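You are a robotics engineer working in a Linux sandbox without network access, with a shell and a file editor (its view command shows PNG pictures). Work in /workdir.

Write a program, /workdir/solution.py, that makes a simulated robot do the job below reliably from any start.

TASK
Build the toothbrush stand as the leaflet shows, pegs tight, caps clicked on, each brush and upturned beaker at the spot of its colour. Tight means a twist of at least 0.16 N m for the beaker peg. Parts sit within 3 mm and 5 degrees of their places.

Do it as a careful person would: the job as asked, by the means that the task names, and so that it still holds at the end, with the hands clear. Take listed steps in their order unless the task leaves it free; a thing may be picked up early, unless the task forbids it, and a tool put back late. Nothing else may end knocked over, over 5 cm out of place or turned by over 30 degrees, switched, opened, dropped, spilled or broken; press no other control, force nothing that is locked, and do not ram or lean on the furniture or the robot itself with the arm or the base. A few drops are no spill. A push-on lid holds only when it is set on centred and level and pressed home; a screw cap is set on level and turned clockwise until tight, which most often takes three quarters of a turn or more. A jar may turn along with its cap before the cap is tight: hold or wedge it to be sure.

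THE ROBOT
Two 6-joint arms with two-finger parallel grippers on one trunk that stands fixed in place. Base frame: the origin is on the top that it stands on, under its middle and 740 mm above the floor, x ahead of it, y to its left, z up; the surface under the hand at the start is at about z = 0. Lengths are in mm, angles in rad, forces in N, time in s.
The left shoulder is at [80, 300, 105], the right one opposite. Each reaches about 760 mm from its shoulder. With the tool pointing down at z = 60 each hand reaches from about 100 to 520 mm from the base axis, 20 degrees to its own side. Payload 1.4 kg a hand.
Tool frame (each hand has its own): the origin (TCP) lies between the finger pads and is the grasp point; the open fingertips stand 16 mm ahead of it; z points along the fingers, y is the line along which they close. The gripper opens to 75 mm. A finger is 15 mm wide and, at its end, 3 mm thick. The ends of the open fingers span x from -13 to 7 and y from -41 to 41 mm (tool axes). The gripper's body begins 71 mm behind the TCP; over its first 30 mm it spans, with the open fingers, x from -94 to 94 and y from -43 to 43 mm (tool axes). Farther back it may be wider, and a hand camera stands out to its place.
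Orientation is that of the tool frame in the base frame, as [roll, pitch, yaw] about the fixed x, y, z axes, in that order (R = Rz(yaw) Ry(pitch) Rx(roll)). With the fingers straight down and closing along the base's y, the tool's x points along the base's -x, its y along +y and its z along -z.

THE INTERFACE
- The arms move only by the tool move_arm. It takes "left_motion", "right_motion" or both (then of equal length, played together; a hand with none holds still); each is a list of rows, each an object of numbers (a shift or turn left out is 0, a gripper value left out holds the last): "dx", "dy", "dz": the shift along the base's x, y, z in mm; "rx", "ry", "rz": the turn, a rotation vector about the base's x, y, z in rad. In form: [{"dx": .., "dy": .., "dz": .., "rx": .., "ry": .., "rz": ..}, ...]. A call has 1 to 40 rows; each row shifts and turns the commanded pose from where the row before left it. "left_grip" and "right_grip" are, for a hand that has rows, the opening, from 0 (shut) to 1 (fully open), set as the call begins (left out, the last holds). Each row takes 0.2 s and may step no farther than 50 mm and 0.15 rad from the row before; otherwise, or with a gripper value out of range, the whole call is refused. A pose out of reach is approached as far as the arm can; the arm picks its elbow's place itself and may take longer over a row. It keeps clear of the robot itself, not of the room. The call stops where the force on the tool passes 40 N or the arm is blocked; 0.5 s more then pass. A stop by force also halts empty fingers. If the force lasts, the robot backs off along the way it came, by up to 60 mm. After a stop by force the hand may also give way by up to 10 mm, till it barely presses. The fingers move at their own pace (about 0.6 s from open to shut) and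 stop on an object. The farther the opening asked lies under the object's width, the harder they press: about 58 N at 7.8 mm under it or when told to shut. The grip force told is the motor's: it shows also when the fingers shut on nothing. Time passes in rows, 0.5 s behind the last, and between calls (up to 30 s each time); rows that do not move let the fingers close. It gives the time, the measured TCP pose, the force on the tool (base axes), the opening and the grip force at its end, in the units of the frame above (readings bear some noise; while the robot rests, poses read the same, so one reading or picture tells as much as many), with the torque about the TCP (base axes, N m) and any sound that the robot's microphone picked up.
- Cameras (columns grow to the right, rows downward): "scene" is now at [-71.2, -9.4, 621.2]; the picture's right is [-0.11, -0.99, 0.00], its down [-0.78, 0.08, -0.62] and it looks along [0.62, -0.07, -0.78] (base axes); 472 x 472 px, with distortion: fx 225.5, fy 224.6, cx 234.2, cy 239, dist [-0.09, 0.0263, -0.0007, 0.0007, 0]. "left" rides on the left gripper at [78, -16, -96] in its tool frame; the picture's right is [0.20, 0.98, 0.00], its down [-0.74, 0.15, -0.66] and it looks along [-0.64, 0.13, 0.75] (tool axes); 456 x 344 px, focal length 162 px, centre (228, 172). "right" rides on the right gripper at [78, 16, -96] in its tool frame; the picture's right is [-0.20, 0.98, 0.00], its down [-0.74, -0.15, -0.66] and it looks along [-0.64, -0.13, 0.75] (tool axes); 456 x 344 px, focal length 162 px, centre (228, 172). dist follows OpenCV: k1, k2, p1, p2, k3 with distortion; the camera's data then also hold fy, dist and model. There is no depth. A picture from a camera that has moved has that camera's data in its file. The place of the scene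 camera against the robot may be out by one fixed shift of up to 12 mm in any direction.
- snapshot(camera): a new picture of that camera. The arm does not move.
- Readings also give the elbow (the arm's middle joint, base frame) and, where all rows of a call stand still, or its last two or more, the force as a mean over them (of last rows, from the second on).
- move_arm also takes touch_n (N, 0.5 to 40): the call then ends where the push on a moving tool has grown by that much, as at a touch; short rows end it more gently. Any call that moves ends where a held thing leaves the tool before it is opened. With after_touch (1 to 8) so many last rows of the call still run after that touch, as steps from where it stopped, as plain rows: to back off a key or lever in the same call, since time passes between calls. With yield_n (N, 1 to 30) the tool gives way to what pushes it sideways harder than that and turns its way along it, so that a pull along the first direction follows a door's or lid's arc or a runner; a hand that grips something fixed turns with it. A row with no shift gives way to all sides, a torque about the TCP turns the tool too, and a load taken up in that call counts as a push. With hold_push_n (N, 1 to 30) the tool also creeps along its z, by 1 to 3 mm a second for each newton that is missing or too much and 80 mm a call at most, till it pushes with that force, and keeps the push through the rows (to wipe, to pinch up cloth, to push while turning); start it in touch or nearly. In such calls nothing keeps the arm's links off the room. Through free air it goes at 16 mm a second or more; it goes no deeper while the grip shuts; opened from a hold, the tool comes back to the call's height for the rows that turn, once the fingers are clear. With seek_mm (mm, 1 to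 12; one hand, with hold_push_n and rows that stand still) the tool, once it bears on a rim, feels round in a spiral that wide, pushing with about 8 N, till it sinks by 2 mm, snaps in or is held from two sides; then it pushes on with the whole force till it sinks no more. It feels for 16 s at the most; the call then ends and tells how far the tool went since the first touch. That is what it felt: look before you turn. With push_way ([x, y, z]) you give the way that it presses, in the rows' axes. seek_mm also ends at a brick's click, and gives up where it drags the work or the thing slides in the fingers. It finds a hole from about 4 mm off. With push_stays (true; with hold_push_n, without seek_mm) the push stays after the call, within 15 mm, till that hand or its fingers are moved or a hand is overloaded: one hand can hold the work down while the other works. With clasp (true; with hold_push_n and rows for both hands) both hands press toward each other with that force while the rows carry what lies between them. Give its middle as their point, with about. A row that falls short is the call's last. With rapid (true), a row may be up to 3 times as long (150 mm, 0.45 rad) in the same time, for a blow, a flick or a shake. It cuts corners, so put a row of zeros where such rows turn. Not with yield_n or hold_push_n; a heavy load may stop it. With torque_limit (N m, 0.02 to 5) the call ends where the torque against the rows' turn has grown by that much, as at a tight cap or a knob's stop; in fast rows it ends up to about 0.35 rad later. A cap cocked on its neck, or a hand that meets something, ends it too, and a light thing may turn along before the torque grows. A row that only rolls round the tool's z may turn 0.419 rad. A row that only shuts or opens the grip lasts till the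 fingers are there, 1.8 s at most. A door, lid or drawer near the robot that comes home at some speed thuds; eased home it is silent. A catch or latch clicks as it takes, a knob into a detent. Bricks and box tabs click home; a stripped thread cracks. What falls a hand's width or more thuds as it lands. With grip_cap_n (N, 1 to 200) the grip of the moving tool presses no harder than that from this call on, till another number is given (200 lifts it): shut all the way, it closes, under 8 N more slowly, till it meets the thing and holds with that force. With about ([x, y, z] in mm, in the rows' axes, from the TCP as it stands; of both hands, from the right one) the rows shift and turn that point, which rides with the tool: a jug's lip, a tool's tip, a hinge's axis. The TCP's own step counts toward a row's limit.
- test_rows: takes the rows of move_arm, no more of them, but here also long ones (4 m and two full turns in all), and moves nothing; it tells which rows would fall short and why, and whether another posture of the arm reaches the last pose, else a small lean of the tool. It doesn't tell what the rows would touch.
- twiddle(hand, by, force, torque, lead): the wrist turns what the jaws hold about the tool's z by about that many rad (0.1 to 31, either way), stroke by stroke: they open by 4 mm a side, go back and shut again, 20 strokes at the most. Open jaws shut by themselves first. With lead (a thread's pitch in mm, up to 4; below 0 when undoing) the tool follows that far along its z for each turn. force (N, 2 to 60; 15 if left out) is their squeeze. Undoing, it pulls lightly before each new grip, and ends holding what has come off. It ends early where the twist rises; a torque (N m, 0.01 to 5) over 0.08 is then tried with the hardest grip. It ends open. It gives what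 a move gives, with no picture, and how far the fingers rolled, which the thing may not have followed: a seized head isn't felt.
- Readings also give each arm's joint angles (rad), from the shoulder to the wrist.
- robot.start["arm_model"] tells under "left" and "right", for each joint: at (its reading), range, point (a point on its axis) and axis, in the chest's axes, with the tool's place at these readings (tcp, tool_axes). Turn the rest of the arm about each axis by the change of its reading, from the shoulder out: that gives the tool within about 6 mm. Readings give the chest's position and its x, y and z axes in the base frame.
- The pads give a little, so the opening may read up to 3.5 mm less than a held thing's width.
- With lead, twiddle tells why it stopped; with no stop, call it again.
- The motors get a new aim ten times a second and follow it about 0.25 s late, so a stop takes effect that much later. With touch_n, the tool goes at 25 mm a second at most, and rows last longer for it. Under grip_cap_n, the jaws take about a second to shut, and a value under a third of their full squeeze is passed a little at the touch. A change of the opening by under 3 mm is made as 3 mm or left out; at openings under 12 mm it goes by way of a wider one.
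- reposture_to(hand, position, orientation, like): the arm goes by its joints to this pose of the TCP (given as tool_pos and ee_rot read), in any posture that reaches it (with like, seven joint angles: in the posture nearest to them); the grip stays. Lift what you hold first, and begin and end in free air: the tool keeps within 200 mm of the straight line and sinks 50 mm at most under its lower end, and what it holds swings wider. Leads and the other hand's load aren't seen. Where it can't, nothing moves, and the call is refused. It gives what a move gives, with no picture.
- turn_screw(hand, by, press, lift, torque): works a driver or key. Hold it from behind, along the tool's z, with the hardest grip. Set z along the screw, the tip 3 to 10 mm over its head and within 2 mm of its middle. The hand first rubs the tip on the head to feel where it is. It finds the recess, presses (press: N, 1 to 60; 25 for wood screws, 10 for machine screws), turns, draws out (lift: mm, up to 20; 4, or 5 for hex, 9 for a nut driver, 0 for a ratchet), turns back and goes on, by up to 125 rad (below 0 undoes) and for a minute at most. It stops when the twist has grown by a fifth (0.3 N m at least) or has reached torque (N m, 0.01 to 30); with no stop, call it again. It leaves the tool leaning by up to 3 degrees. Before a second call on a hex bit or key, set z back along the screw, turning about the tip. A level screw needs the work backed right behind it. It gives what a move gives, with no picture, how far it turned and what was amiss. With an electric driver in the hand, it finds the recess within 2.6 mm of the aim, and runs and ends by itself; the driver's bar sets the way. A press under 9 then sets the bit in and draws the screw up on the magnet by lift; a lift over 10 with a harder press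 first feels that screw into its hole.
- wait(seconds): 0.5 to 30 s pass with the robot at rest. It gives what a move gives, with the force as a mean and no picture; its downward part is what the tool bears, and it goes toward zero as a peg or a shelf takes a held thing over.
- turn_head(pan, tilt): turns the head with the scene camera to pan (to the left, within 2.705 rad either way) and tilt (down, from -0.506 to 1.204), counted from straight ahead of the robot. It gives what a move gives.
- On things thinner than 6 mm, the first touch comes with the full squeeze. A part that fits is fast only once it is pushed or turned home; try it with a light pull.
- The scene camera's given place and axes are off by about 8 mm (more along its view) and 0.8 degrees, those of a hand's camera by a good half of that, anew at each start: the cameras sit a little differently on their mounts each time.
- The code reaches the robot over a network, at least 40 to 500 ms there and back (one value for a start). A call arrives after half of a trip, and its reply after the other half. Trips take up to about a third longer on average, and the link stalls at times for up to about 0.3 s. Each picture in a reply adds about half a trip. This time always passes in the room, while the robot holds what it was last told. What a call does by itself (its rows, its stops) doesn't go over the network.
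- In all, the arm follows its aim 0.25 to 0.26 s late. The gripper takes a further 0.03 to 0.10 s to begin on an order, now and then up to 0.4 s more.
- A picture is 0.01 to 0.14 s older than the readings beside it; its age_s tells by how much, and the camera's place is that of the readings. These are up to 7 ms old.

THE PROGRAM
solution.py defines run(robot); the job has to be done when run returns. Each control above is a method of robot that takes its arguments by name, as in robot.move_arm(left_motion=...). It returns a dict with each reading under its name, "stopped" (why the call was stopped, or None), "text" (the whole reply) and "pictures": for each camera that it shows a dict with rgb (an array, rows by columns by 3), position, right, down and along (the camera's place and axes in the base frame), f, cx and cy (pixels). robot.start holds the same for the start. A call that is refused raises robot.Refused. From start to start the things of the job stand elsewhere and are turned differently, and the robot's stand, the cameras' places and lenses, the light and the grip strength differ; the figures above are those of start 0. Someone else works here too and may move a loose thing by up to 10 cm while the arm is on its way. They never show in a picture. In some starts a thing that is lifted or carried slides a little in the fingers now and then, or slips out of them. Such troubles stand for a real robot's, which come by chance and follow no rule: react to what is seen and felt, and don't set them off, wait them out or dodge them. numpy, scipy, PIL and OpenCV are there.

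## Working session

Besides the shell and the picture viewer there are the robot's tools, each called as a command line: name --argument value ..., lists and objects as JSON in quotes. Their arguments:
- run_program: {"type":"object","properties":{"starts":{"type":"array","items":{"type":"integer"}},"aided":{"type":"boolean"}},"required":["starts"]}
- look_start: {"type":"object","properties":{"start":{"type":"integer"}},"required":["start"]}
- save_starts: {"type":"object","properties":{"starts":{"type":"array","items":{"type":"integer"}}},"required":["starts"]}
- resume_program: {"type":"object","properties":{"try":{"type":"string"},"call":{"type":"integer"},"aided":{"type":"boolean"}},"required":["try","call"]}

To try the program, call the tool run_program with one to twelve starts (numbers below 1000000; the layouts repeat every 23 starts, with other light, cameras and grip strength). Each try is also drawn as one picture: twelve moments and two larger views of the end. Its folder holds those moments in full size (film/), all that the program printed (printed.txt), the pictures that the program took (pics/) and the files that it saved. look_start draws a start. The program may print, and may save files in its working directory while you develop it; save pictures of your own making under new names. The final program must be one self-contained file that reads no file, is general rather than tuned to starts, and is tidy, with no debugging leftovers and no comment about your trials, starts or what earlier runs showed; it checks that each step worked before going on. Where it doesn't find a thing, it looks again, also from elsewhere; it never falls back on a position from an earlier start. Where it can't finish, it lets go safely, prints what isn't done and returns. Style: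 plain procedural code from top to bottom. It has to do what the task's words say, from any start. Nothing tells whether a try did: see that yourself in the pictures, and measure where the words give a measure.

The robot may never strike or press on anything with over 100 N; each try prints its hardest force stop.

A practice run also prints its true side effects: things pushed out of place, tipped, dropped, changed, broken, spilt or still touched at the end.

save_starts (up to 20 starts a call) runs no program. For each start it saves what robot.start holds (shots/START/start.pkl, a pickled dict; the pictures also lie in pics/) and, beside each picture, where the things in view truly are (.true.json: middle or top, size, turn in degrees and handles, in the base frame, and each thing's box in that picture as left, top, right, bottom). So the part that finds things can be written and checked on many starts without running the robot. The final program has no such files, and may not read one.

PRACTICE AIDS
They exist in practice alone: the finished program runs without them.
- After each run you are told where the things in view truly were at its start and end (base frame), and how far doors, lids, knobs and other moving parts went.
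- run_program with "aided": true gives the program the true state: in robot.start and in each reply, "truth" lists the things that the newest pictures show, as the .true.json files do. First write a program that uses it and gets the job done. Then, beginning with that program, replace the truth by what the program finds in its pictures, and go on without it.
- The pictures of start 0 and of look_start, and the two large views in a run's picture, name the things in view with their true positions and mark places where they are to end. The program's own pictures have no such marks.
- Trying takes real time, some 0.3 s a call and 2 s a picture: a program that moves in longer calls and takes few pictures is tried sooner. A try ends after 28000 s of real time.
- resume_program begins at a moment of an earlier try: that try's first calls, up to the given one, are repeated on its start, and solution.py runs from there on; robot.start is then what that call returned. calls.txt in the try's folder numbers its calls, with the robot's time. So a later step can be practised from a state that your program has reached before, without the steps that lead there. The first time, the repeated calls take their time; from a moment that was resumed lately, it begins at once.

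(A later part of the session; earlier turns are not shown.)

```bash
cd /workdir/dev; cat > t31.py <<'E'
"""t31.py run: at each brush release, the model's distances to the other brushes, and their heads before/after"""
from st import *
import re
def heads(f):
    v,first=restore(f);W=S.world;foot=W.things[0];o={}
    for t in W.things:
        if t.name in('foot','bridge','dish') : S.track(t,v)
    for t in S.named('brush'):
        if t.pose is None or t.holder or t.support is not foot: continue
        S.loosen(t,S.doubt_of(t.pose,1,.2,.03,.05,(0,0,10)))
        if S.track(t,v):
            P=np.linalg.inv(foot.pose)@t.pose;h=S.carry(P,[0,0,150]);h[0]-=min(S.BRUSH_X,key=lambda x:abs(x-h[0]));o[t.paint]=h[:2]
    return o
for run in sys.argv[1:]:
  print('==',run)
  log=open('/workdir/runs/%s/log.txt'%run).read().split('\n');F=lambda n:'/workdir/runs/%s/st_%04d.pkl'%(run,n)
  import os
  for i,l in enumerate(log):
    if l.startswith('move brush'): mv=l
    if l.startswith('          seen') and 'mv' in dir() and not log[i+1].startswith('    centre') and mv.startswith('move brush') and i>log.index(next(x for x in log if x.startswith('move brush'))):
        N=lambda ls:[int(re.match(r'#(\d+)',x)[1]) for x in ls if re.match(r'#(\d+)',x) and os.path.exists(F(int(re.match(r'#(\d+)',x)[1])))]
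        b,a=N(log[:i])[-2:],N(log[i:])[:2]
        if len(a)<2: continue
        v,_=restore(F(b[-1]));W=S.world;arm=next((x for x in W.arms if x.held),None)
        if not arm: continue
        foot=W.things[0];T=S.tool_now(arm);Tf=np.linalg.inv(foot.pose)@T;balls=S.hand_balls(arm,arm.move.opening);o={}
        for t in S.named('brush'):
            if t.holder or t.support is not foot: continue
            d=np.array([S.distances(S.carry(T@S.shift(z=-k),balls[:,:3]),t)-balls[:,3] for k in (0,10,20,30,40)]);k=np.unravel_index(d.argmin(),d.shape)
            o[t.paint]='%s d=%.1f b%s'%(t.paint[:3],d.min(),balls[k[1]].round().astype(int).tolist())
        H=[[heads(F(n)) for n in x] for x in (b,a)]
        print(mv[11:32],'#%d'%b[-1],'az %.0f'%np.degrees(np.arctan2(Tf[0,2],Tf[1,2])))
        for p in o:
            m=[np.mean([h[p] for h in x if p in h] or [[np.nan]*2],0) for x in H]
            print('       ',o[p].ljust(40),m[0].round(),m[1].round(),'KNOCK' if np.linalg.norm(m[1]-m[0])>3.5 else '')
E
export OMP_NUM_THREADS=1; python t31.py 029_start{38,40,46,50} > ../v/a1.txt 2>&1 & python t31.py 029_start{59,60,62,66} > ../v/a2.txt 2>&1; wait; cat ../v/a1.txt ../v/a2.txt | grep -v shifted | awk '!/d=[2-9][0-9]/ || /KNOCK/'
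```

```text
== 029_start38
pink right tilt 52 co #467 az -165
red right tilt 68 cos #505 az -165
dark right tilt 45 co #568 az -165
        pin d=6.1 b[-58, -13, -59, 14]           [ 1. -2.] [ 0. -2.] 
yellow right tilt 60  #621 az -165
        red d=10.1 b[2, -14, 13, 3]              [-0. -3.] [-1. -3.] 
        pin d=8.2 b[-18, 12, -26, 9]             [-0.  0.] [ 0. -0.] 
dark right tilt 68 co #681 az -135
        pin d=11.9 b[2, -14, 13, 3]              [ 1. -1.] [-0. -0.] 
dark right tilt 45 co #704 az -150
        red d=62.9 b[-82, -32, -76, 14]          [ 4. -0.] [ 0. -1.] KNOCK
        pin d=6.8 b[-58, -13, -59, 14]           [ 1. -0.] [-0. -0.] 
== 029_start40
yellow right tilt 52  #459 az -1
dark right tilt 45 co #504 az 0
red right tilt 68 cos #555 az -9
        yel d=5.7 b[-18, -12, -26, 9]            [0. 0.] [-2. -1.] 
pink right tilt 68 co #588 az -13
        yel d=11.0 b[2, 14, 13, 3]               [-0.  0.] [1. 1.] 
        dar d=3.6 b[-18, -12, -26, 9]            [-2. -3.] [4. 5.] KNOCK
== 029_start46
yellow right tilt 45  #458 az -1
dark right tilt 52 co #503 az -1
pink right tilt 52 co #544 az 2
        yel d=3.2 b[-30, 19, -59, 14]            [-2. -1.] [-1. -2.] 
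        dar d=5.1 b[-58, -13, -59, 14]           [ 0. -2.] [-0. -4.] 
red right tilt 52 cos #586 az 1
        yel d=0.7 b[-58, -13, -59, 14]           [-1. -2.] [ 5. -3.] KNOCK
        pin d=21.5 b[-44, -32, -76, 14]          [ 1. -0.] [-2. -2.] KNOCK
red right tilt 52 cos #618 az -32
        dar d=18.0 b[-82, 32, -76, 14]           [-2.  3.] [1. 2.] 
yellow right tilt 60  #660 az 1
        red d=5.5 b[-58, 13, -59, 14]            [-1. -3.] [-1. -1.] 
        pin d=5.3 b[-58, -13, -59, 14]           [-2. -4.] [ 0. -6.] 
yellow left tilt 52 c #686 az 0
        red d=4.9 b[-58, 13, -59, 14]            [ 1. -2.] [-0. -1.] 
        pin d=4.1 b[-30, -19, -59, 14]           [-1. -2.] [-1. -1.] 
== 029_start50
yellow right tilt 60  #470 az -29
yellow right tilt 30  #501 az 2
dark right tilt 52 co #544 az -1
pink right tilt 52 co #576 az 1
        yel d=2.7 b[-58, 13, -59, 14]            [ 2. -2.] [-3. -2.] KNOCK
        dar d=4.4 b[-30, -19, -59, 14]           [ 0. -5.] [ 0. -2.] 
red right tilt 68 cos #621 az 0
        yel d=8.5 b[-10, -15, -1, 5]             [ 1. -2.] [ 1. -1.] 
== 029_start59
yellow right tilt 60  #425 az -39
dark right tilt 52 co #463 az 1
pink right tilt 52 co #498 az 0
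        yel d=4.7 b[-30, 19, -59, 14]            [-2. -2.] [-1. -2.] 
        dar d=4.2 b[-58, -13, -59, 14]           [-1. -2.] [ 4. -5.] KNOCK
red right tilt 52 cos #536 az 1
        yel d=3.7 b[-58, -13, -59, 14]           [-3. -3.] [-1. -2.] 
dark right tilt 60 co #565 az -74
dark right tilt 52 co #595 az 1
        pin d=5.9 b[-58, 13, -59, 14]            [ 1. -2.] [ 2. -1.] 
== 029_start60
yellow right tilt 60  #564 az -30
yellow right tilt 30  #591 az 1
dark right tilt 52 co #632 az 1
red right tilt 68 cos #666 az -14
        yel d=3.0 b[-50, -7, -42, 12]            [-0. -1.] [-0. -2.] 
pink right tilt 52 co #699 az 0
        yel d=6.1 b[-30, 19, -59, 14]            [ 1. -1.] [ 1. -1.] 
        dar d=2.3 b[-58, -13, -59, 14]           [-1. -4.] [-1. -3.] 
== 029_start62
yellow right tilt 60  #501 az -28
yellow right tilt 30  #525 az 1
pink right tilt 52 co #562 az 1
        yel d=5.4 b[-30, 19, -59, 14]            [-0. -3.] [ 2. -1.] 
dark right tilt 52 co #597 az 5
        pin d=4.2 b[-58, 13, -59, 14]            [-2. -3.] [ 0. -2.] 
red right tilt 52 cos #632 az 2
        yel d=3.3 b[-58, -13, -59, 14]           [ 1. -2.] [ 3. -4.] 
        pin d=18.3 b[-44, -32, -76, 14]          [-1. -2.] [-2. -2.] 
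        dar d=51.7 b[-4, -32, -76, 14]           [-2. -3.] [ 1. -1.] KNOCK
yellow right tilt 60  #666 az 0
        red d=3.2 b[-58, 13, -59, 14]            [ 3. -1.] [-4. -3.] KNOCK
        pin d=4.7 b[-58, -13, -59, 14]           [-0.  0.] [-2. -1.] 
red left tilt 60 cost #728 az 18
        yel d=13.4 b[2, -14, 13, 3]              [6. 3.] [6. 5.] 
yellow left tilt 68 c #763 az 11
        red d=4.2 b[-28, 12, -42, 12]            [ 1. -2.] [ 2. -2.] 
        pin d=9.0 b[3, -15, 7, 4]                [-1. -3.] [-1. -3.] 
== 029_start66
yellow right tilt 60  #521 az -30
yellow right tilt 30  #550 az 1
yellow right tilt 45  #576 az 1
dark right tilt 52 co #614 az 0
dark right tilt 30 co #641 az -0
pink right tilt 52 co #676 az 2
        yel d=4.3 b[-58, 13, -59, 14]            [-1.  1.] [-3. -7.] KNOCK
        dar d=4.1 b[-58, -13, -59, 14]           [-3. -2.] [ 1. -5.] KNOCK
pink right tilt 60 co #698 az -0
        yel d=9.4 b[-30, 19, -59, 14]            [-3. -4.] [-3. -4.] 
        dar d=6.8 b[-58, -13, -59, 14]           [ 1. -6.] [ 4. -7.] 
red right tilt 68 cos #741 az 1
        yel d=4.4 b[-58, -13, -59, 14]           [-2. -3.] [-3. -1.] 
red left tilt 60 cost #808 az 73
        yel d=16.4 b[2, -14, 13, 3]              [-3.  3.] [-5.  6.] 
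yellow right tilt 68  #836 az -15
        red d=8.5 b[-4, 15, 7, 4]                [ 1. -1.] [ 3. -0.] 
        pin d=6.4 b[-28, -12, -42, 12]           [2. 1.] [-0. -2.] 
        dar d=14.8 b[-68, -18, -88, 25]          [-3. -3.] [-1. -2.] 
```

```bash
cd /workdir; cat > dev/t32.py <<'E'
import sys,re,numpy as np
num=lambda s:np.array(re.findall(r'-?\d+\.?\d*',s),float)
for run in sys.argv[1:]:
    mv='';seen=None;turned=int(run.split('start')[1])%23 in (9,15,22);a=np.radians(135 if turned else 90);R=np.array([[np.cos(a),-np.sin(a)],[np.sin(a),np.cos(a)]])
    for l in open(run+'/log.txt'):
        if l.startswith('move'): mv=l;n=0;seen=None
        if l.startswith('          seen') and 'brush' in mv: seen=num(l);n+=1
        if l.startswith('placed brush') and seen is not None:
            p=num(l);print(run[-2:],mv[11:31].ljust(20),'n=%d tip %5.1f %5.1f z %4.1f lean %4.0f %4.0f yaw %4.0f F %s'%(n,seen[3],seen[4],seen[5],seen[7],-seen[6],seen[8],seen[9:12]),'-> mid %5.1f %5.1f lean %2.0f yaw %4.0f'%(*R@p[:2],p[3]*1e3,p[4]*1e3),'LEAN' if p[3]>.02 else '');seen=None
E
python dev/t32.py runs/029_*
```

```text
38 pink right tilt 52 c n=3 tip   0.1  -1.3 z  0.1 lean    2   -3 yaw   -4 F [ 1. -1.  2.] -> mid   0.3  -1.3 lean 17 yaw   70 
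38 red right tilt 68 co n=6 tip   0.6  -1.8 z  0.4 lean  -18    4 yaw   -6 F [3. 1. 5.] -> mid  -1.6  -0.8 lean 34 yaw  -30 LEAN
38 dark right tilt 45 c n=3 tip  -0.2  -0.6 z  0.9 lean    3   -4 yaw    2 F [0. 0. 2.] -> mid  -0.4  -0.6 lean 10 yaw  -70 
38 yellow right tilt 60 n=2 tip  -0.1   0.3 z  0.4 lean  -13    1 yaw  -12 F [5. 1. 7.] -> mid   0.5   2.1 lean  6 yaw  130 
38 dark right tilt 68 c n=6 tip   3.5   0.2 z -4.5 lean  -23   -4 yaw   -3 F [-0. -1.  1.] -> mid   2.3   0.4 lean 37 yaw -160 LEAN
38 dark right tilt 45 c n=4 tip   0.2   0.3 z  0.2 lean   -2   -7 yaw   -2 F [ 1. -2.  4.] -> mid   4.0  -0.3 lean 36 yaw   60 LEAN
40 yellow right tilt 52 n=1 tip   0.1   0.3 z -1.2 lean    4    2 yaw   -8 F [ 0. -1.  3.] -> mid   0.1  -2.0 lean 27 yaw  -20 LEAN
40 dark right tilt 45 c n=5 tip  -0.4  -0.8 z -0.5 lean    6   -9 yaw   -0 F [1. 0. 4.] -> mid  -2.0  -1.4 lean  4 yaw   10 
40 red right tilt 68 co n=6 tip  -0.9  -2.3 z -1.5 lean   26    5 yaw    1 F [ 0. -0.  2.] -> mid  -0.9  -1.2 lean  8 yaw   -0 
40 pink right tilt 68 c n=1 tip   0.1  -1.9 z -1.8 lean    1   -2 yaw   -6 F [-0.  1.  3.] -> mid  -0.9  -2.0 lean  7 yaw  -30 
46 yellow right tilt 45 n=1 tip  -0.8  -0.8 z -1.4 lean   11    5 yaw    3 F [ 1. -1.  2.] -> mid  -0.3  -1.5 lean  7 yaw  -10 
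46 dark right tilt 52 c n=4 tip  -0.1  -0.3 z -1.9 lean   10   -2 yaw   -6 F [ 1. -1.  4.] -> mid   1.8   0.3 lean  1 yaw  -40 
46 pink right tilt 52 c n=4 tip   0.1  -0.7 z -1.7 lean    4    3 yaw   -3 F [ 1. -0.  2.] -> mid   1.8   0.4 lean  8 yaw  -70 
46 red right tilt 52 co n=3 tip  -0.3  -1.3 z -0.9 lean   13   15 yaw    2 F [ 0. -0.  2.] -> mid   0.1  -1.3 lean  7 yaw  -50 
46 yellow right tilt 60 n=4 tip  -0.7  -0.8 z -1.4 lean   13    6 yaw   -6 F [ 1. -1.  1.] -> mid   2.4  -1.5 lean 32 yaw  -30 LEAN
46 yellow left tilt 52  n=2 tip   0.4   0.2 z -1.9 lean    1    2 yaw   -2 F [-2. -0.  4.] -> mid   0.6  -0.4 lean  3 yaw  -60 
50 yellow right tilt 60 n=2 tip  -0.8  -0.2 z -0.7 lean   11   -3 yaw    5 F [1. 1. 3.] -> mid   1.6  -2.2 lean 29 yaw  -60 LEAN
50 yellow right tilt 30 n=2 tip   1.0  -0.9 z -0.9 lean   -6    3 yaw    5 F [ 1. -0.  5.] -> mid   1.2  -0.6 lean 13 yaw  -20 
50 dark right tilt 52 c n=4 tip   0.8  -1.0 z -1.7 lean    6    2 yaw   -0 F [ 0. -1.  2.] -> mid   1.9  -1.3 lean  2 yaw  -60 
50 pink right tilt 52 c n=1 tip  -1.0  -0.3 z -1.5 lean    8    5 yaw    3 F [2. 0. 2.] -> mid  -0.4  -1.2 lean  4 yaw  -60 
50 red right tilt 68 co n=4 tip   0.2  -0.3 z -1.3 lean   20    4 yaw    4 F [ 0. -0.  2.] -> mid   1.6  -0.8 lean  4 yaw  -50 
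59 yellow right tilt 60 n=2 tip  -1.0  -1.0 z -1.5 lean   -4   -3 yaw   -4 F [ 0. -1.  3.] -> mid  -1.3  -1.7 lean  2 yaw -140 
59 dark right tilt 52 c n=3 tip   0.2  -0.4 z -0.9 lean    1   -1 yaw    5 F [-0. -0.  4.] -> mid   0.1   0.9 lean  1 yaw  -50 
59 pink right tilt 52 c n=2 tip   0.0  -1.7 z -1.3 lean   -1    0 yaw    2 F [-0. -1.  3.] -> mid  -0.0  -1.3 lean 12 yaw  -50 
59 red right tilt 52 co n=3 tip  -0.8  -0.5 z -1.5 lean    2   -5 yaw    4 F [0. 1. 3.] -> mid  -1.0  -0.8 lean  2 yaw  -40 
59 dark right tilt 60 c n=1 tip   0.2   0.4 z -1.1 lean   -3   -3 yaw   -8 F [ 0. -1.  3.] -> mid  -2.4  -1.7 lean 46 yaw   20 LEAN
59 dark right tilt 52 c n=3 tip   0.1  -1.7 z -0.5 lean    2   -2 yaw    1 F [-0. -0.  2.] -> mid  -0.1  -1.8 lean  3 yaw  -10 
60 yellow right tilt 60 n=4 tip  -0.5   0.0 z -1.6 lean    4   -4 yaw    1 F [ 0. -1.  3.] -> mid  -0.5  -0.8 lean  3 yaw  410 
60 yellow right tilt 30 n=2 tip  -0.4  -0.4 z -1.5 lean    3    0 yaw   -2 F [ 1. -0.  3.] -> mid  -0.2  -0.5 lean  7 yaw  -30 
60 dark right tilt 52 c n=4 tip   0.6  -1.3 z -1.6 lean    9   -9 yaw   -2 F [ 0. -1.  3.] -> mid   0.4  -1.3 lean  3 yaw  -40 
60 red right tilt 68 co n=1 tip  -0.6   0.1 z -1.4 lean   12   -4 yaw    1 F [1. 0. 3.] -> mid  -0.5  -0.2 lean  4 yaw  -20 
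60 pink right tilt 52 c n=1 tip  -0.7  -1.5 z -0.0 lean   17   -0 yaw   -5 F [1. 0. 2.] -> mid  -1.0  -2.0 lean  4 yaw  -20 
62 yellow right tilt 60 n=2 tip   0.3  -0.2 z -1.4 lean   -6    0 yaw   -0 F [ 0. -1.  2.] -> mid   0.9  -0.0 lean  6 yaw  370 
62 yellow right tilt 30 n=1 tip  -0.3  -0.9 z -0.8 lean   -4   -0 yaw   -3 F [-0.  1.  5.] -> mid  -0.6  -0.9 lean  8 yaw  -50 
62 pink right tilt 52 c n=2 tip  -0.7  -0.0 z -1.1 lean    9    3 yaw   -0 F [ 0. -1.  3.] -> mid  -0.2   0.3 lean  4 yaw  -40 
62 dark right tilt 52 c n=2 tip  -0.0  -1.3 z  0.4 lean    5    0 yaw   -9 F [0. 0. 2.] -> mid  -0.2  -1.4 lean  3 yaw  -70 
62 red right tilt 52 co n=2 tip   0.8  -0.4 z -0.7 lean    6   -1 yaw   -0 F [1. 1. 2.] -> mid   2.0  -0.4 lean  5 yaw  -30 
62 yellow right tilt 60 n=2 tip   0.0  -1.3 z -2.5 lean   -2    5 yaw   -1 F [ 0. -0.  2.] -> mid   1.6  -0.6 lean 12 yaw  -30 
62 red left tilt 60 cos n=3 tip   0.5  -0.5 z -0.5 lean   -3   -5 yaw  -14 F [-2. -1.  2.] -> mid   0.3  -0.6 lean  8 yaw  -50 
62 yellow left tilt 68  n=3 tip  -0.5  -0.7 z -2.1 lean    4    0 yaw   -3 F [-2.  0.  2.] -> mid  -0.7  -0.4 lean  0 yaw -140 
66 yellow right tilt 60 n=4 tip   0.1  -0.2 z -1.1 lean   -6   -3 yaw    1 F [0. 0. 4.] -> mid   1.8  -8.4 lean 29 yaw  520 LEAN
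66 yellow right tilt 30 n=2 tip   0.0  -1.0 z -1.7 lean   -1    3 yaw    5 F [2. 0. 4.] -> mid  -2.6  -2.3 lean 35 yaw  -30 LEAN
66 yellow right tilt 45 n=1 tip  -0.2  -0.4 z -2.2 lean    6   12 yaw   -6 F [ 1. -0.  3.] -> mid   0.8  -2.0 lean 32 yaw  -20 LEAN
66 dark right tilt 52 c n=3 tip  -0.3  -0.3 z -0.9 lean    4   -5 yaw   -2 F [-1.  1.  3.] -> mid  -1.2  -2.1 lean 31 yaw  -10 LEAN
66 dark right tilt 30 c n=2 tip  -0.5  -0.2 z -0.2 lean   -0   -7 yaw   -0 F [1. 0. 5.] -> mid  -0.7   0.9 lean  5 yaw  -20 
66 pink right tilt 52 c n=2 tip  -0.5   0.2 z  0.7 lean    1    0 yaw    1 F [ 1. -0.  2.] -> mid  -2.5  -2.4 lean 44 yaw  -30 LEAN
66 pink right tilt 60 c n=1 tip   1.1  -1.2 z -1.7 lean   -3    8 yaw   12 F [-0. -0.  2.] -> mid   1.2  -0.1 lean  2 yaw  -60 
66 red right tilt 68 co n=3 tip  -0.6  -0.7 z -1.9 lean    9   10 yaw    3 F [ 1. -0.  2.] -> mid  -2.2  -1.4 lean 27 yaw  -40 LEAN
66 red left tilt 60 cos n=6 tip   8.0   0.2 z -0.3 lean   -5    9 yaw -219 F [ 1. -0.  2.] -> mid   2.0  -1.8 lean  1 yaw  -90 
66 yellow right tilt 68 n=1 tip   0.0  -1.1 z -1.7 lean   -2    9 yaw   -4 F [ 1. -0.  2.] -> mid  -0.0  -0.5 lean  6 yaw  -60 
```

```bash
cd /workdir; awk '/move brush red left tilt 52/{f=1} f' runs/029_start66/log.txt | grep -v "^#[0-9]*  look" | grep -v "^  look" | cut -c1-150 | head -62; echo; awk '/move brush dark right tilt 52 cost 10.5/{f=1} f' runs/029_start38/log.txt | grep -v "^#[0-9]*  look" | grep -v "^  look" | cut -c1-150 | head -50
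```

```text
move brush red left tilt 52 cost 10.6 [247. -56.  18.] t=1530
    reach [-0.9  2.8 -6.4]
    reach [-2.1  3.  -4.9]
    reach [-1.3  0.3 -2. ]
    gap 13.6 53.0
    watch 60 options, worth 2.05 [ 34. -36. 279.]
#764    shifted brush [-6.35 -0.65  4.88  0.03  0.06 -0.  ]
    shifted dish [-1.21 -0.79 -0.07 -0.   -0.    0.  ]
#765    shifted brush [ 18.17 -19.93  -0.61  -0.16  -0.14   0.07]
    shifted brush [ 6.19 -3.69 -1.76  0.   -0.01  0.  ]
    held [-0.398 -0.485  0.61   0.015 -0.155 -0.079] 13.3
Setback: the brush is not in its place
== checkpoint 765 t=1564 cpu=201
== checkpoint 769 t=1572 cpu=202
#774    shifted foot [ 0.42  3.01  1.08  0.02 -0.    0.  ]
    shifted brush [-21.81   4.75  -4.98   0.04   0.16  -0.  ]
    shifted brush [ 0.2   0.19 -0.43 -0.01 -0.03 -0.02]
Setback: no way to take the brush to its place
== checkpoint 774 t=1588 cpu=203
move brush red left tilt 60 cost 11.0 [247. -56.  18.] t=1588
    reach [-3.8  2.1 -1.4]
    reach [-2.   4.  -0.3]
    reach [-0.9 -3.  -0.5]
    gap 12.2 53.3
    watch 52 options, worth 2.35 [   6. -130.  233.]
#790    shifted brush [-0.78 -1.4   0.49 -0.    0.01 -0.14]
    held [ 0.436 -0.028 -0.031 -0.    -0.    -0.001] 12.2
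    centre [ 6.2  0.3 -0. ] [-0.3  5.7 -1.2 30.6  6.4 -0.3] [-0.  0.  2.] t=1623
#792    shifted brush [ 0.63 -3.86  2.25 -0.01  0.02  0.11]
#793    shifted brush [-1.83 -2.95  0.65 -0.    0.   -0.04]
    held [ 0.394 -0.037  0.103  0.001  0.003 -0.001] 12.2
          seen [ 6.6 -0.2 -0. ] [ 0.2  6.1 -1.  32.   8.7 -1.2] [-0.  0.  2.] t=1623
    centre [ 6.   0.2 -0. ] [-0.2  5.5 -1.  32.8  2.9  4. ] [-0. -0.  4.] t=1628
    held [ 0.299 -0.027  0.096  0.002  0.004 -0.001] 12.2
          seen [ 6.5  0.  -0. ] [-0.1  6.1 -0.5 34.8  5.   2.8] [-0. -0.  4.] t=1628
    centre [6.1 0.3 0. ] [-0.3  5.7  0.1 36.1  1.6  3.7] [-1. -0.  2.] t=1632
    held [ 0.223 -0.02   0.067  0.004  0.005 -0.   ] 12.2
          seen [6.5 0.  0. ] [-0.   6.1  0.4 37.9  2.1  2.9] [-1. -0.  2.] t=1632
    centre [5.3 0.  0. ] [-0.   4.9  0.8 40.2  3.9  6. ] [1. 0. 3.] t=1636
    held [ 0.106  0.001 -0.022  0.004  0.006 -0.   ] 12.2
          seen [ 6.5 -0.   0. ] [-0.   6.1  1.1 43.   5.3  7. ] [1. 0. 3.] t=1636
    centre [ 5.3 -0.2  0. ] [ 0.2  5.   0.8 44.9  2.7  3.7] [0. 1. 3.] t=1640
#804    shifted brush [ 0.23 -3.1   4.54 -0.   -0.03  0.03]
    shifted brush [ 1.67 -5.96  4.58  0.01 -0.04 -0.04]
    held [ 0.102 -0.003 -0.132  0.004  0.007 -0.001] 12.2
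          seen [6.3 0.1 0. ] [-0.1  6.   1.1 45.8  2.8  7.4] [0. 1. 3.] t=1640
    centre [ 5.3 -0.   0. ] [ 0.   5.   1.1 52.4  1.7  6.4] [ 1. -0.  2.] t=1645
#808    shifted brush [ 3.7  -7.53  0.24 -0.07  0.01 -0.23]
    shifted brush [ 0.63 -0.27 -0.25 -0.05 -0.    0.04]
    shifted brush [ 1.98  0.14 -0.28 -0.04 -0.02 -0.13]
    held [-2.509  0.552  7.075  0.232  0.01   0.056] 11.9
          seen [ 1.1 -8.2 -0. ] [   8.     0.2   -0.3   -8.6   -4.8 -219.4] [ 1. -0.  2.] t=1645
placed brush red [-1.8 -2.  -2.6] 0.001 yaw -0.09 q 0.84 t=1650
== checkpoint 814 t=1657 cpu=221
placed beaker green [-0.1 -0.1  0.5] 0.004 yaw 0.54 q 0.95 t=1670
placed beaker orange [ 0.5 -0.4  0.9] 0.008 yaw -1.04 q 0.90 t=1670
placed brush red [-1.9 -2.2 -1.9] 0.002 yaw -0.06 q 0.85 t=1670
placed brush yellow [ 1.7  2.2 -2.9] 0.063 yaw -0.07 q 0.82 t=1670
placed brush yellow [ 2.4  2.6 -2.9] 0.063 yaw -0.08 q 0.91 t=1674
Setback: the brush does not sit right
== checkpoint 822 t=1674 cpu=224
move brush yellow right tilt 68 cost 13.7 [247. -92.  17.] t=1674

move brush dark right tilt 52 cost 10.5 [176. 159.  17.] t=1392
    reach [-6.5  0.4 -0.5]
    reach [-0.5 -2.9 -0.3]
    gap 12.7 54.7
#641    shifted brush [-29.59 -21.31  -4.38  -0.17   0.24  -0.11]
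    held [ 6.199  1.841  3.448  0.044 -0.325  0.073] 12.7
Setback: the brush is not in its place
== checkpoint 641 t=1411 cpu=226
== checkpoint 645 t=1418 cpu=227
#648    shifted bridge [ 0.55 -0.03 -0.03  0.09 -0.   -0.01]
    shifted brush [ 6.68  3.79  1.4  -0.01  0.01  0.04]
#650    shifted brush [28.47  0.56 20.71 -0.18 -0.12  0.18]
Setback: no way to take the brush to its place
== checkpoint 650 t=1428 cpu=230
#653    shifted brush [10.69  9.12  8.94  0.02 -0.05  0.18]
Setback: no way to take the brush to its place
== checkpoint 653 t=1432 cpu=232
#656    shifted brush [ 8.32  8.12  6.5   0.05 -0.03  0.09]
Setback: no way to take the brush to its place
== checkpoint 656 t=1436 cpu=234
move brush dark right tilt 52 cost 12.6 [176. 158.  17.] t=1436
#659    shifted brush [11.78  4.03 -6.79  0.07 -0.16  0.05]
Setback: the brush lies elsewhere than thought
== checkpoint 660 t=1444 cpu=236
move brush dark right tilt 68 cost 13.3 [176. 158.  17.] t=1444
#663    shifted post [ 1.05  5.92  0.02  0.01 -0.01  0.02]
    reach [ 1.2 -0.9 -0.7]
    gap 10.8 53.9
#669    shifted post [-0.24 -2.3  -0.    0.01 -0.    0.01]
    shifted brush [-0.69 -2.46 -0.6   0.   -0.01 -0.05]
    held [ 0.974  0.448 -0.915  0.006  0.01  -0.007] 10.6
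    centre [ 0.  -0.4 -0. ] [ 0.3 -0.5 -1.   3.  -3.8 -1.6] [1. 0. 2.] t=1461
#671    shifted bridge [-1.28 -2.87  0.79  0.03 -0.   -0.01]
    held [ 1.071  0.547 -0.989  0.006  0.018 -0.007] 10.6
          seen [-0.1 -1.6 -0. ] [ 1.3  0.3 -0.3  4.5 -9.  -6.4] [1. 0. 2.] t=1461
    centre [-0.7 -0.8 -0. ] [ 1.1 -0.7 -1.1  6.2 -6.9 -6.5] [0. 1. 1.] t=1465
#673    shifted cap [-2.12  0.09 -0.16  0.   -0.01 -0.  ]
    shifted bridge [-0.26  0.64  0.13  0.    0.   -0.01]
    held [ 1.105  0.613 -1.056  0.006  0.025 -0.007] 10.8
          seen [-1.2 -1.5 -0. ] [  2.   -0.5  -1.    9.4 -11.3 -10.3] [0. 1. 1.] t=1465
    centre [-0.9 -0.7 -0. ] [ 1.2 -0.9 -2.1  3.9 -9.3 -2.7] [0. 0. 2.] t=1469
    held [ 1.14   0.628 -1.089  0.006  0.031 -0.006] 10.8
          seen [-1.9 -1.5 -0. ] [  2.5  -1.   -2.    5.4 -13.4  -1.9] [0. 0. 2.] t=1469
    centre [-1.6 -0.6 -0. ] [ 1.6 -1.5 -2.7  3.5 -9.5 -3. ] [ 0. -1.  1.] t=1473
    held [ 1.121  0.628 -1.108  0.006  0.037 -0.005] 10.6
          seen [-1.8 -1.5 -0. ] [  2.5  -1.   -2.4   4.6 -13.6  -3.3] [ 0. -1.  1.] t=1473
    centre [-0.7 -1.8 -0. ] [  2.    0.   -4.2   4.2 -14.   -0.9] [0. 0. 2.] t=1476
#679    shifted cap [ 0.51  0.98 -0.03 -0.   -0.    0.  ]
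    shifted bridge [ 2.06  3.15  0.15 -0.03 -0.    0.02]
    held [ 1.04   0.624 -1.13   0.006  0.042 -0.004] 10.6
```

```bash
cd /workdir; awk '/move brush yellow right tilt 60/{f=1} f' runs/029_start66/log.txt | cut -c1-170 | head -48
```

```text
move brush yellow right tilt 60 cost 8.6 [247. -92.  18.] t=1025
#489  look right rack7/3 brus9/0 brus9/1 brus8/1 brus9/1 beak9/2
#491  look right rack7/2 brus9/1 brus9/1 brus9/0 brus9/1
    reach [-0.1 -1.3 -1.9]
    gap 10.9 53.0
#495  look right rack9/1 brus9/0 brus8/1 brus8/1 brus8/1
    held [ 0.522  0.297 -1.822 -0.002 -0.001  0.004] 10.9
#497  look right leaf8/2 brus8/1 brid10/1 beak10/0 cap7/1
    held [ 0.702  0.29  -1.791 -0.001 -0.004  0.004] 10.9
    watch 150 options, worth 2.24 [ 46.  75. 233.]
#500  look left foot8/1 hold8/1 post9/0 post9/0 brus9/3 brid9/0 dish9/0 beak9/1 beak9/2 cap7/0
#501  look right leaf9/1 brus7/1 brid10/1 beak10/0 cap8/0
    held [ 0.616  0.178 -0.308  0.002 -0.016  0.004] 10.9
    peck [  1.9   1.   81.8 -11.7 -27.   -0. ] [ 2. -1.  2.] t=1062
#504  look left foot8/1 hold8/0 post9/0 post8/0 brus8/1 brid9/0 dish9/0 beak9/1 beak9/1 cap7/0
#505  look right foot10/1 leaf9/1 post10/1 post10/0 brus8/1 brid8/1 dish9/0 beak8/1 cap10/2 cap7/1
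    held [ 0.625  0.17  -0.106  0.003 -0.018  0.005] 10.9
    peck [  1.9   0.2   1.1  -6.2 -16.7   0.2] [0. 1. 3.] t=1069
#508  look left foot8/0 hold9/0 post9/0 post9/0 brus8/0 brid9/1 dish10/2 beak9/1 beak10/1 cap7/0
#509  look right foot9/0 leaf9/1 post10/2 post10/0 brus8/1 brid7/1 dish9/2 beak9/1 cap7/0 cap6/1
    held [ 0.66   0.133  0.165  0.003 -0.016  0.005] 10.9
    centre [ 3.   1.3 -0. ] [-1.2  2.2 -1.9 -0.7 -4.4 -0.3] [-0. -1.  5.] t=1074
#511  look left foot8/1 hold8/0 post9/0 post9/0 brus9/0 brid9/0 dish10/1 beak9/1 beak10/1 cap7/0
#512  look right foot9/0 leaf9/1 post10/1 post9/0 brus7/1 brid7/1 dish9/2 beak9/1 cap10/2 cap6/1
    held [ 0.636  0.127  0.168  0.004 -0.017  0.006] 10.9
          seen [ 3.4  1.8 -0. ] [-1.7  2.6 -1.2 -0.  -5.2 -3.8] [-0. -1.  5.] t=1074
    centre [ 2.3  1.7 -0. ] [-1.7  1.5 -1.8  2.9 -2.5 -5.4] [1. 1. 4.] t=1077
#514    shifted dish [ 0.57 -0.92 -0.01 -0.    0.    0.01]
  look left foot8/1 hold9/0 post9/0 post9/0 brus9/0 brid9/0 dish10/0 beak9/1 beak9/1 cap7/0
#515  look right foot9/1 leaf9/1 post10/1 post9/1 brus7/1 brid7/0 dish9/1 beak9/1 cap9/2 cap7/1
    held [ 0.618  0.12   0.117  0.003 -0.018  0.006] 10.9
          seen [ 2.6  1.7 -0. ] [-1.7  1.8 -1.1  4.1 -6.1 -6.6] [1. 1. 4.] t=1077
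    centre [ 2.6  0.2 -0. ] [-0.1  1.8 -1.6  6.  -5.7 -4.2] [ 1. -0.  4.] t=1081
#517  look left foot8/1 hold8/0 post9/0 post9/0 brus8/0 brid9/0 dish10/0 beak9/1 beak10/0 cap!6/0
#518  look right foot9/1 leaf9/1 post10/1 post9/0 brus7/1 brid7/1 dish9/1 beak9/0 cap9/1 cap8/2
    held [ 0.646  0.093  0.047 -0.    -0.017  0.005] 10.9
          seen [ 2.   0.7 -0. ] [-0.7  1.2 -1.2  3.2 -7.5  1.8] [ 1. -0.  4.] t=1081
    centre [ 1.   0.1 -0. ] [-0.1  0.3 -1.7  5.6 -1.6 -3.2] [0. 0. 4.] t=1084
#520  look left foot7/1 hold8/0 post10/0 post9/0 brus8/0 brid9/1 dish9/1 beak9/0 beak10/1 cap7/0
#521  look right foot10/1 leaf9/1 post10/1 post10/0 brus7/1 brid7/1 dish9/1 beak9/0 cap10/2 cap8/2
    held [ 0.644  0.086 -0.021 -0.003 -0.015  0.003] 10.9
          seen [ 0.6 -0.1 -0. ] [ 0.1 -0.2 -1.1  2.7 -6.2  1. ] [0. 0. 4.] t=1084
#525  look left foot8/1 hold8/0 post9/0 post9/0 brus10/2 brid9/1 dish9/1 beak9/1 beak9/0 cap7/0
#526    shifted brush [ 1.63 -7.71 -0.71 -0.01 -0.02  0.25]
  look right foot10/0 post9/0 post10/0 brus8/3 brid8/1 dish10/0 beak9/0 beak10/1 cap9/0 cap8/1
placed brush yellow [-8.4 -1.8 -0.4] 0.029 yaw 0.52 q 0.89 t=1091
#530    shifted brush [-0.9   8.28  0.06  0.02  0.01 -0.12]
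  look left foot8/2 hold9/0 post9/0 post9/0 brus8/2 brid9/0 dish9/1 beak9/1 beak9/0 cap!5/0
```

```bash
cd /workdir/dev; export OMP_NUM_THREADS=1; python st.py 029_start66 489 491 495 497 500 501 520 521 525 526 530 raw=1 sc=3 crop=150,0,310,170 cols=4 | tail -3
```

```text
    shifted brush [ 1.63 -6.88 -0.58  0.   -0.02  0.24]
  look right foot10/0 post9/0 post10/0 brus8/3 brid8/1 dish10/0 beak9/0 beak10/1 cap9/0 cap8/1
  look left foot8/2 hold9/0 post9/0 post9/0 brus8/3 brid9/0 dish9/1 beak9/1 beak9/0 cap!5/0
```

View /workdir/v/st.png

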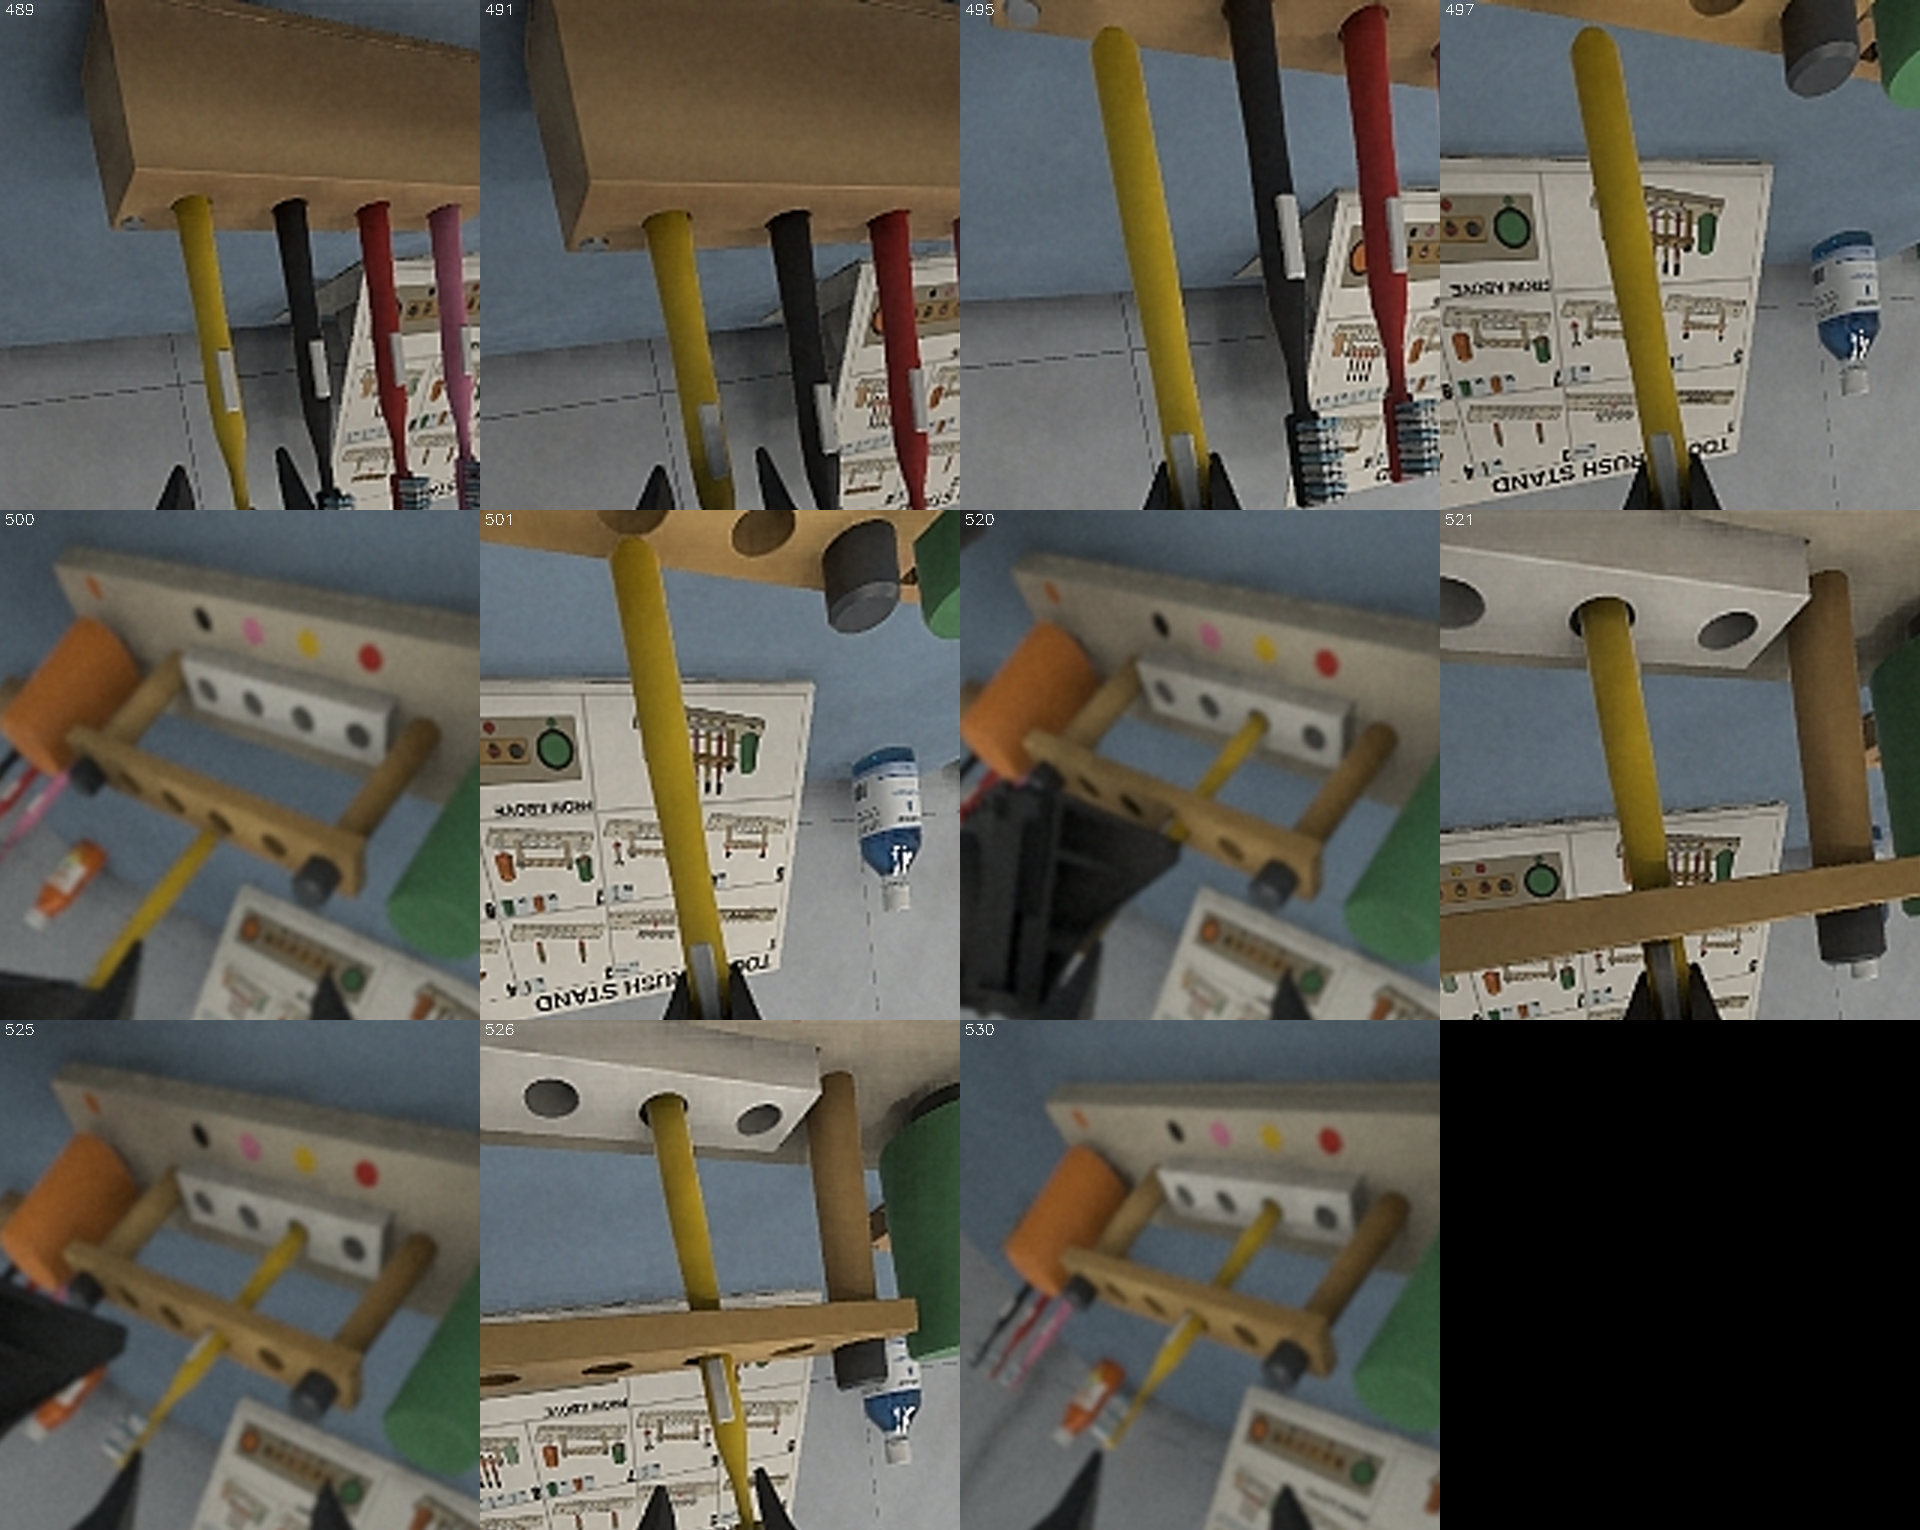

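```bash
cd /workdir/dev; cat > t33.py <<'E'
from st import *
import re,os
R=[]
for run in sys.argv[1:]:
  log=open('/workdir/runs/%s/log.txt'%run).read().split('\n');F=lambda n:'/workdir/runs/%s/st_%04d.pkl'%(run,n);mv=''
  for i,l in enumerate(log):
    if l.startswith('move'): mv=l
    if l.startswith('          seen') and not log[i+1].startswith('    centre') and mv.startswith('move brush'):
        N=lambda ls:[int(re.match(r'#(\d+)',x)[1]) for x in ls if re.match(r'#(\d+)',x) and os.path.exists(F(int(re.match(r'#(\d+)',x)[1])))]
        b,a=N(log[:i])[-1],N(log[i:])[:2][-1]
        restore(F(b));k=next((k for k,x in enumerate(S.world.arms) if x.held),None)
        if k is None: continue
        j0=S.world.arms[k].joints;restore(F(a));arm=S.world.arms[k]
        d=S.untwist(np.linalg.inv(S.true_frames(arm,j0)[6])@S.tool_now(arm));R.append(d);print(run[-2:],mv[11:30],d.round(3))
R=np.array(R);R=R[np.abs(R[:,2]+45)<25];print(R.mean(0),R.std(0))
E
export OMP_NUM_THREADS=1; python t33.py 029_start{38,40,46,50,59,60,62,66} | awk '{printf "%s | ", $0; if (NR%2==0) print ""}'
```

```text
38 pink right tilt 52  [ 126.3   241.41 -177.41    0.04   -0.25    0.  ] | 38 red right tilt 68 c [  -3.89  262.43 -557.45    1.99    0.17    1.12] | 
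38 dark right tilt 45  [ 203.37  154.09 -490.29    1.7    -0.02    1.51] | 38 yellow right tilt 6 [ 29.5   33.35 -98.11   0.11   0.43   0.06] | 
38 dark right tilt 68  [ -35.25  -30.42 -187.77   -0.08    0.29    0.51] | 38 dark right tilt 45  [ -29.05    8.3  -178.36   -0.07    0.22   -1.03] | 
40 yellow right tilt 5 [ -0.3   -1.64 -72.18   0.01  -0.     0.01] | 40 dark right tilt 45  [  2.78   2.03 -82.93  -0.15   0.     0.15] | 
40 red right tilt 68 c [  0.79  -0.21 -44.62   0.    -0.01   0.02] | 40 pink right tilt 68  [  2.49   1.43 -43.31  -0.     0.01   0.01] | 
46 yellow right tilt 4 [ -1.03  -3.49 -80.83  -0.     0.01  -0.  ] | 46 dark right tilt 52  [ -1.83  -5.79 -69.38   0.01  -0.    -0.01] | 
46 pink right tilt 52  [ -4.07  -5.06 -70.75   0.01   0.     0.  ] | 46 red right tilt 52 c [ -0.12  -5.18 -70.43   0.     0.01   0.  ] | 
46 yellow right tilt 6 [ -4.24  -3.8  -50.69   0.01  -0.    -0.01] | 46 yellow left tilt 52 [ -0.99   1.19 -74.48   0.01   0.01  -0.  ] | 
50 yellow right tilt 6 [ -2.4   -3.72 -54.46  -0.    -0.02   0.01] | 50 yellow right tilt 3 [ -2.35  -1.22 -89.3    0.    -0.01   0.01] | 
50 dark right tilt 52  [ -2.91  -3.05 -72.11   0.    -0.    -0.  ] | 50 pink right tilt 52  [ -2.59  -2.93 -72.95   0.    -0.    -0.01] | 
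50 red right tilt 68 c [  0.06  -1.22 -36.52  -0.     0.01  -0.01] | 59 yellow right tilt 6 [ -2.64   4.78 -58.34  -0.02  -0.01   0.02] | 
59 dark right tilt 52  [  4.08   2.95 -77.64  -0.01   0.02   0.01] | 59 pink right tilt 52  [  0.57   0.01 -75.14  -0.     0.01   0.01] | 
59 red right tilt 52 c [ -0.21   0.09 -75.7   -0.01   0.01   0.01] | 59 dark right tilt 60  [ -2.1   -0.62 -41.29   0.01  -0.    -0.01] | 
59 dark right tilt 52  [ -1.01  -0.27 -76.48  -0.    -0.     0.01] | 60 yellow right tilt 6 [ -2.44  -1.5  -53.55  -0.01  -0.01   0.01] | 
60 yellow right tilt 3 [ -1.8   -1.15 -88.41  -0.    -0.     0.01] | 60 dark right tilt 52  [ -0.82  -1.53 -74.39  -0.01  -0.01   0.01] | 
60 red right tilt 68 c [ -2.53  -2.07 -40.47   0.    -0.01   0.01] | 60 pink right tilt 52  [ -2.08  -1.78 -74.88  -0.01   0.     0.02] | 
62 yellow right tilt 6 [ -2.5   -1.43 -53.17  -0.    -0.01   0.  ] | 62 yellow right tilt 3 [ -1.85   1.41 -89.81  -0.    -0.01   0.01] | 
62 pink right tilt 52  [ -1.19  -0.87 -72.12   0.01  -0.    -0.  ] | 62 dark right tilt 52  [ -1.71  -2.36 -72.62   0.    -0.01   0.01] | 
62 red right tilt 52 c [ -2.88  -4.5  -71.26   0.01  -0.01  -0.01] | 62 yellow right tilt 6 [ -3.13  -1.46 -52.7    0.01  -0.01  -0.01] | 
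62 red left tilt 60 co [  1.19   0.41 -52.41  -0.     0.01   0.01] | 62 yellow left tilt 68 [  2.58   0.48 -38.37  -0.01   0.01   0.01] | 
66 yellow right tilt 6 [ -3.23  -2.26 -55.75   0.    -0.     0.01] | 66 yellow right tilt 3 [ -2.42  -0.36 -86.68  -0.    -0.     0.  ] | 
66 yellow right tilt 4 [ -0.95  -1.4  -80.44  -0.     0.     0.  ] | 66 dark right tilt 52  [ -1.46  -2.22 -73.5   -0.     0.    -0.  ] | 
66 dark right tilt 30  [  0.06  -0.26 -88.85   0.    -0.     0.01] | 66 pink right tilt 52  [ -1.04  -0.9  -74.48  -0.01   0.01   0.  ] | 
66 pink right tilt 60  [ -0.1   -0.6  -54.03  -0.     0.     0.  ] | 66 red right tilt 68 c [  1.56  -1.67 -38.92   0.     0.02  -0.  ] | 
66 red left tilt 60 co [ -0.33  -5.99 -39.11   0.     0.     0.01] | 66 yellow right tilt 6 [  0.56  -1.95 -40.16   0.     0.     0.  ] | 
[ -0.96  -1.43 -48.28   0.    -0.     0.  ] [2.02 2.39 8.55 0.01 0.01 0.01] | 
```

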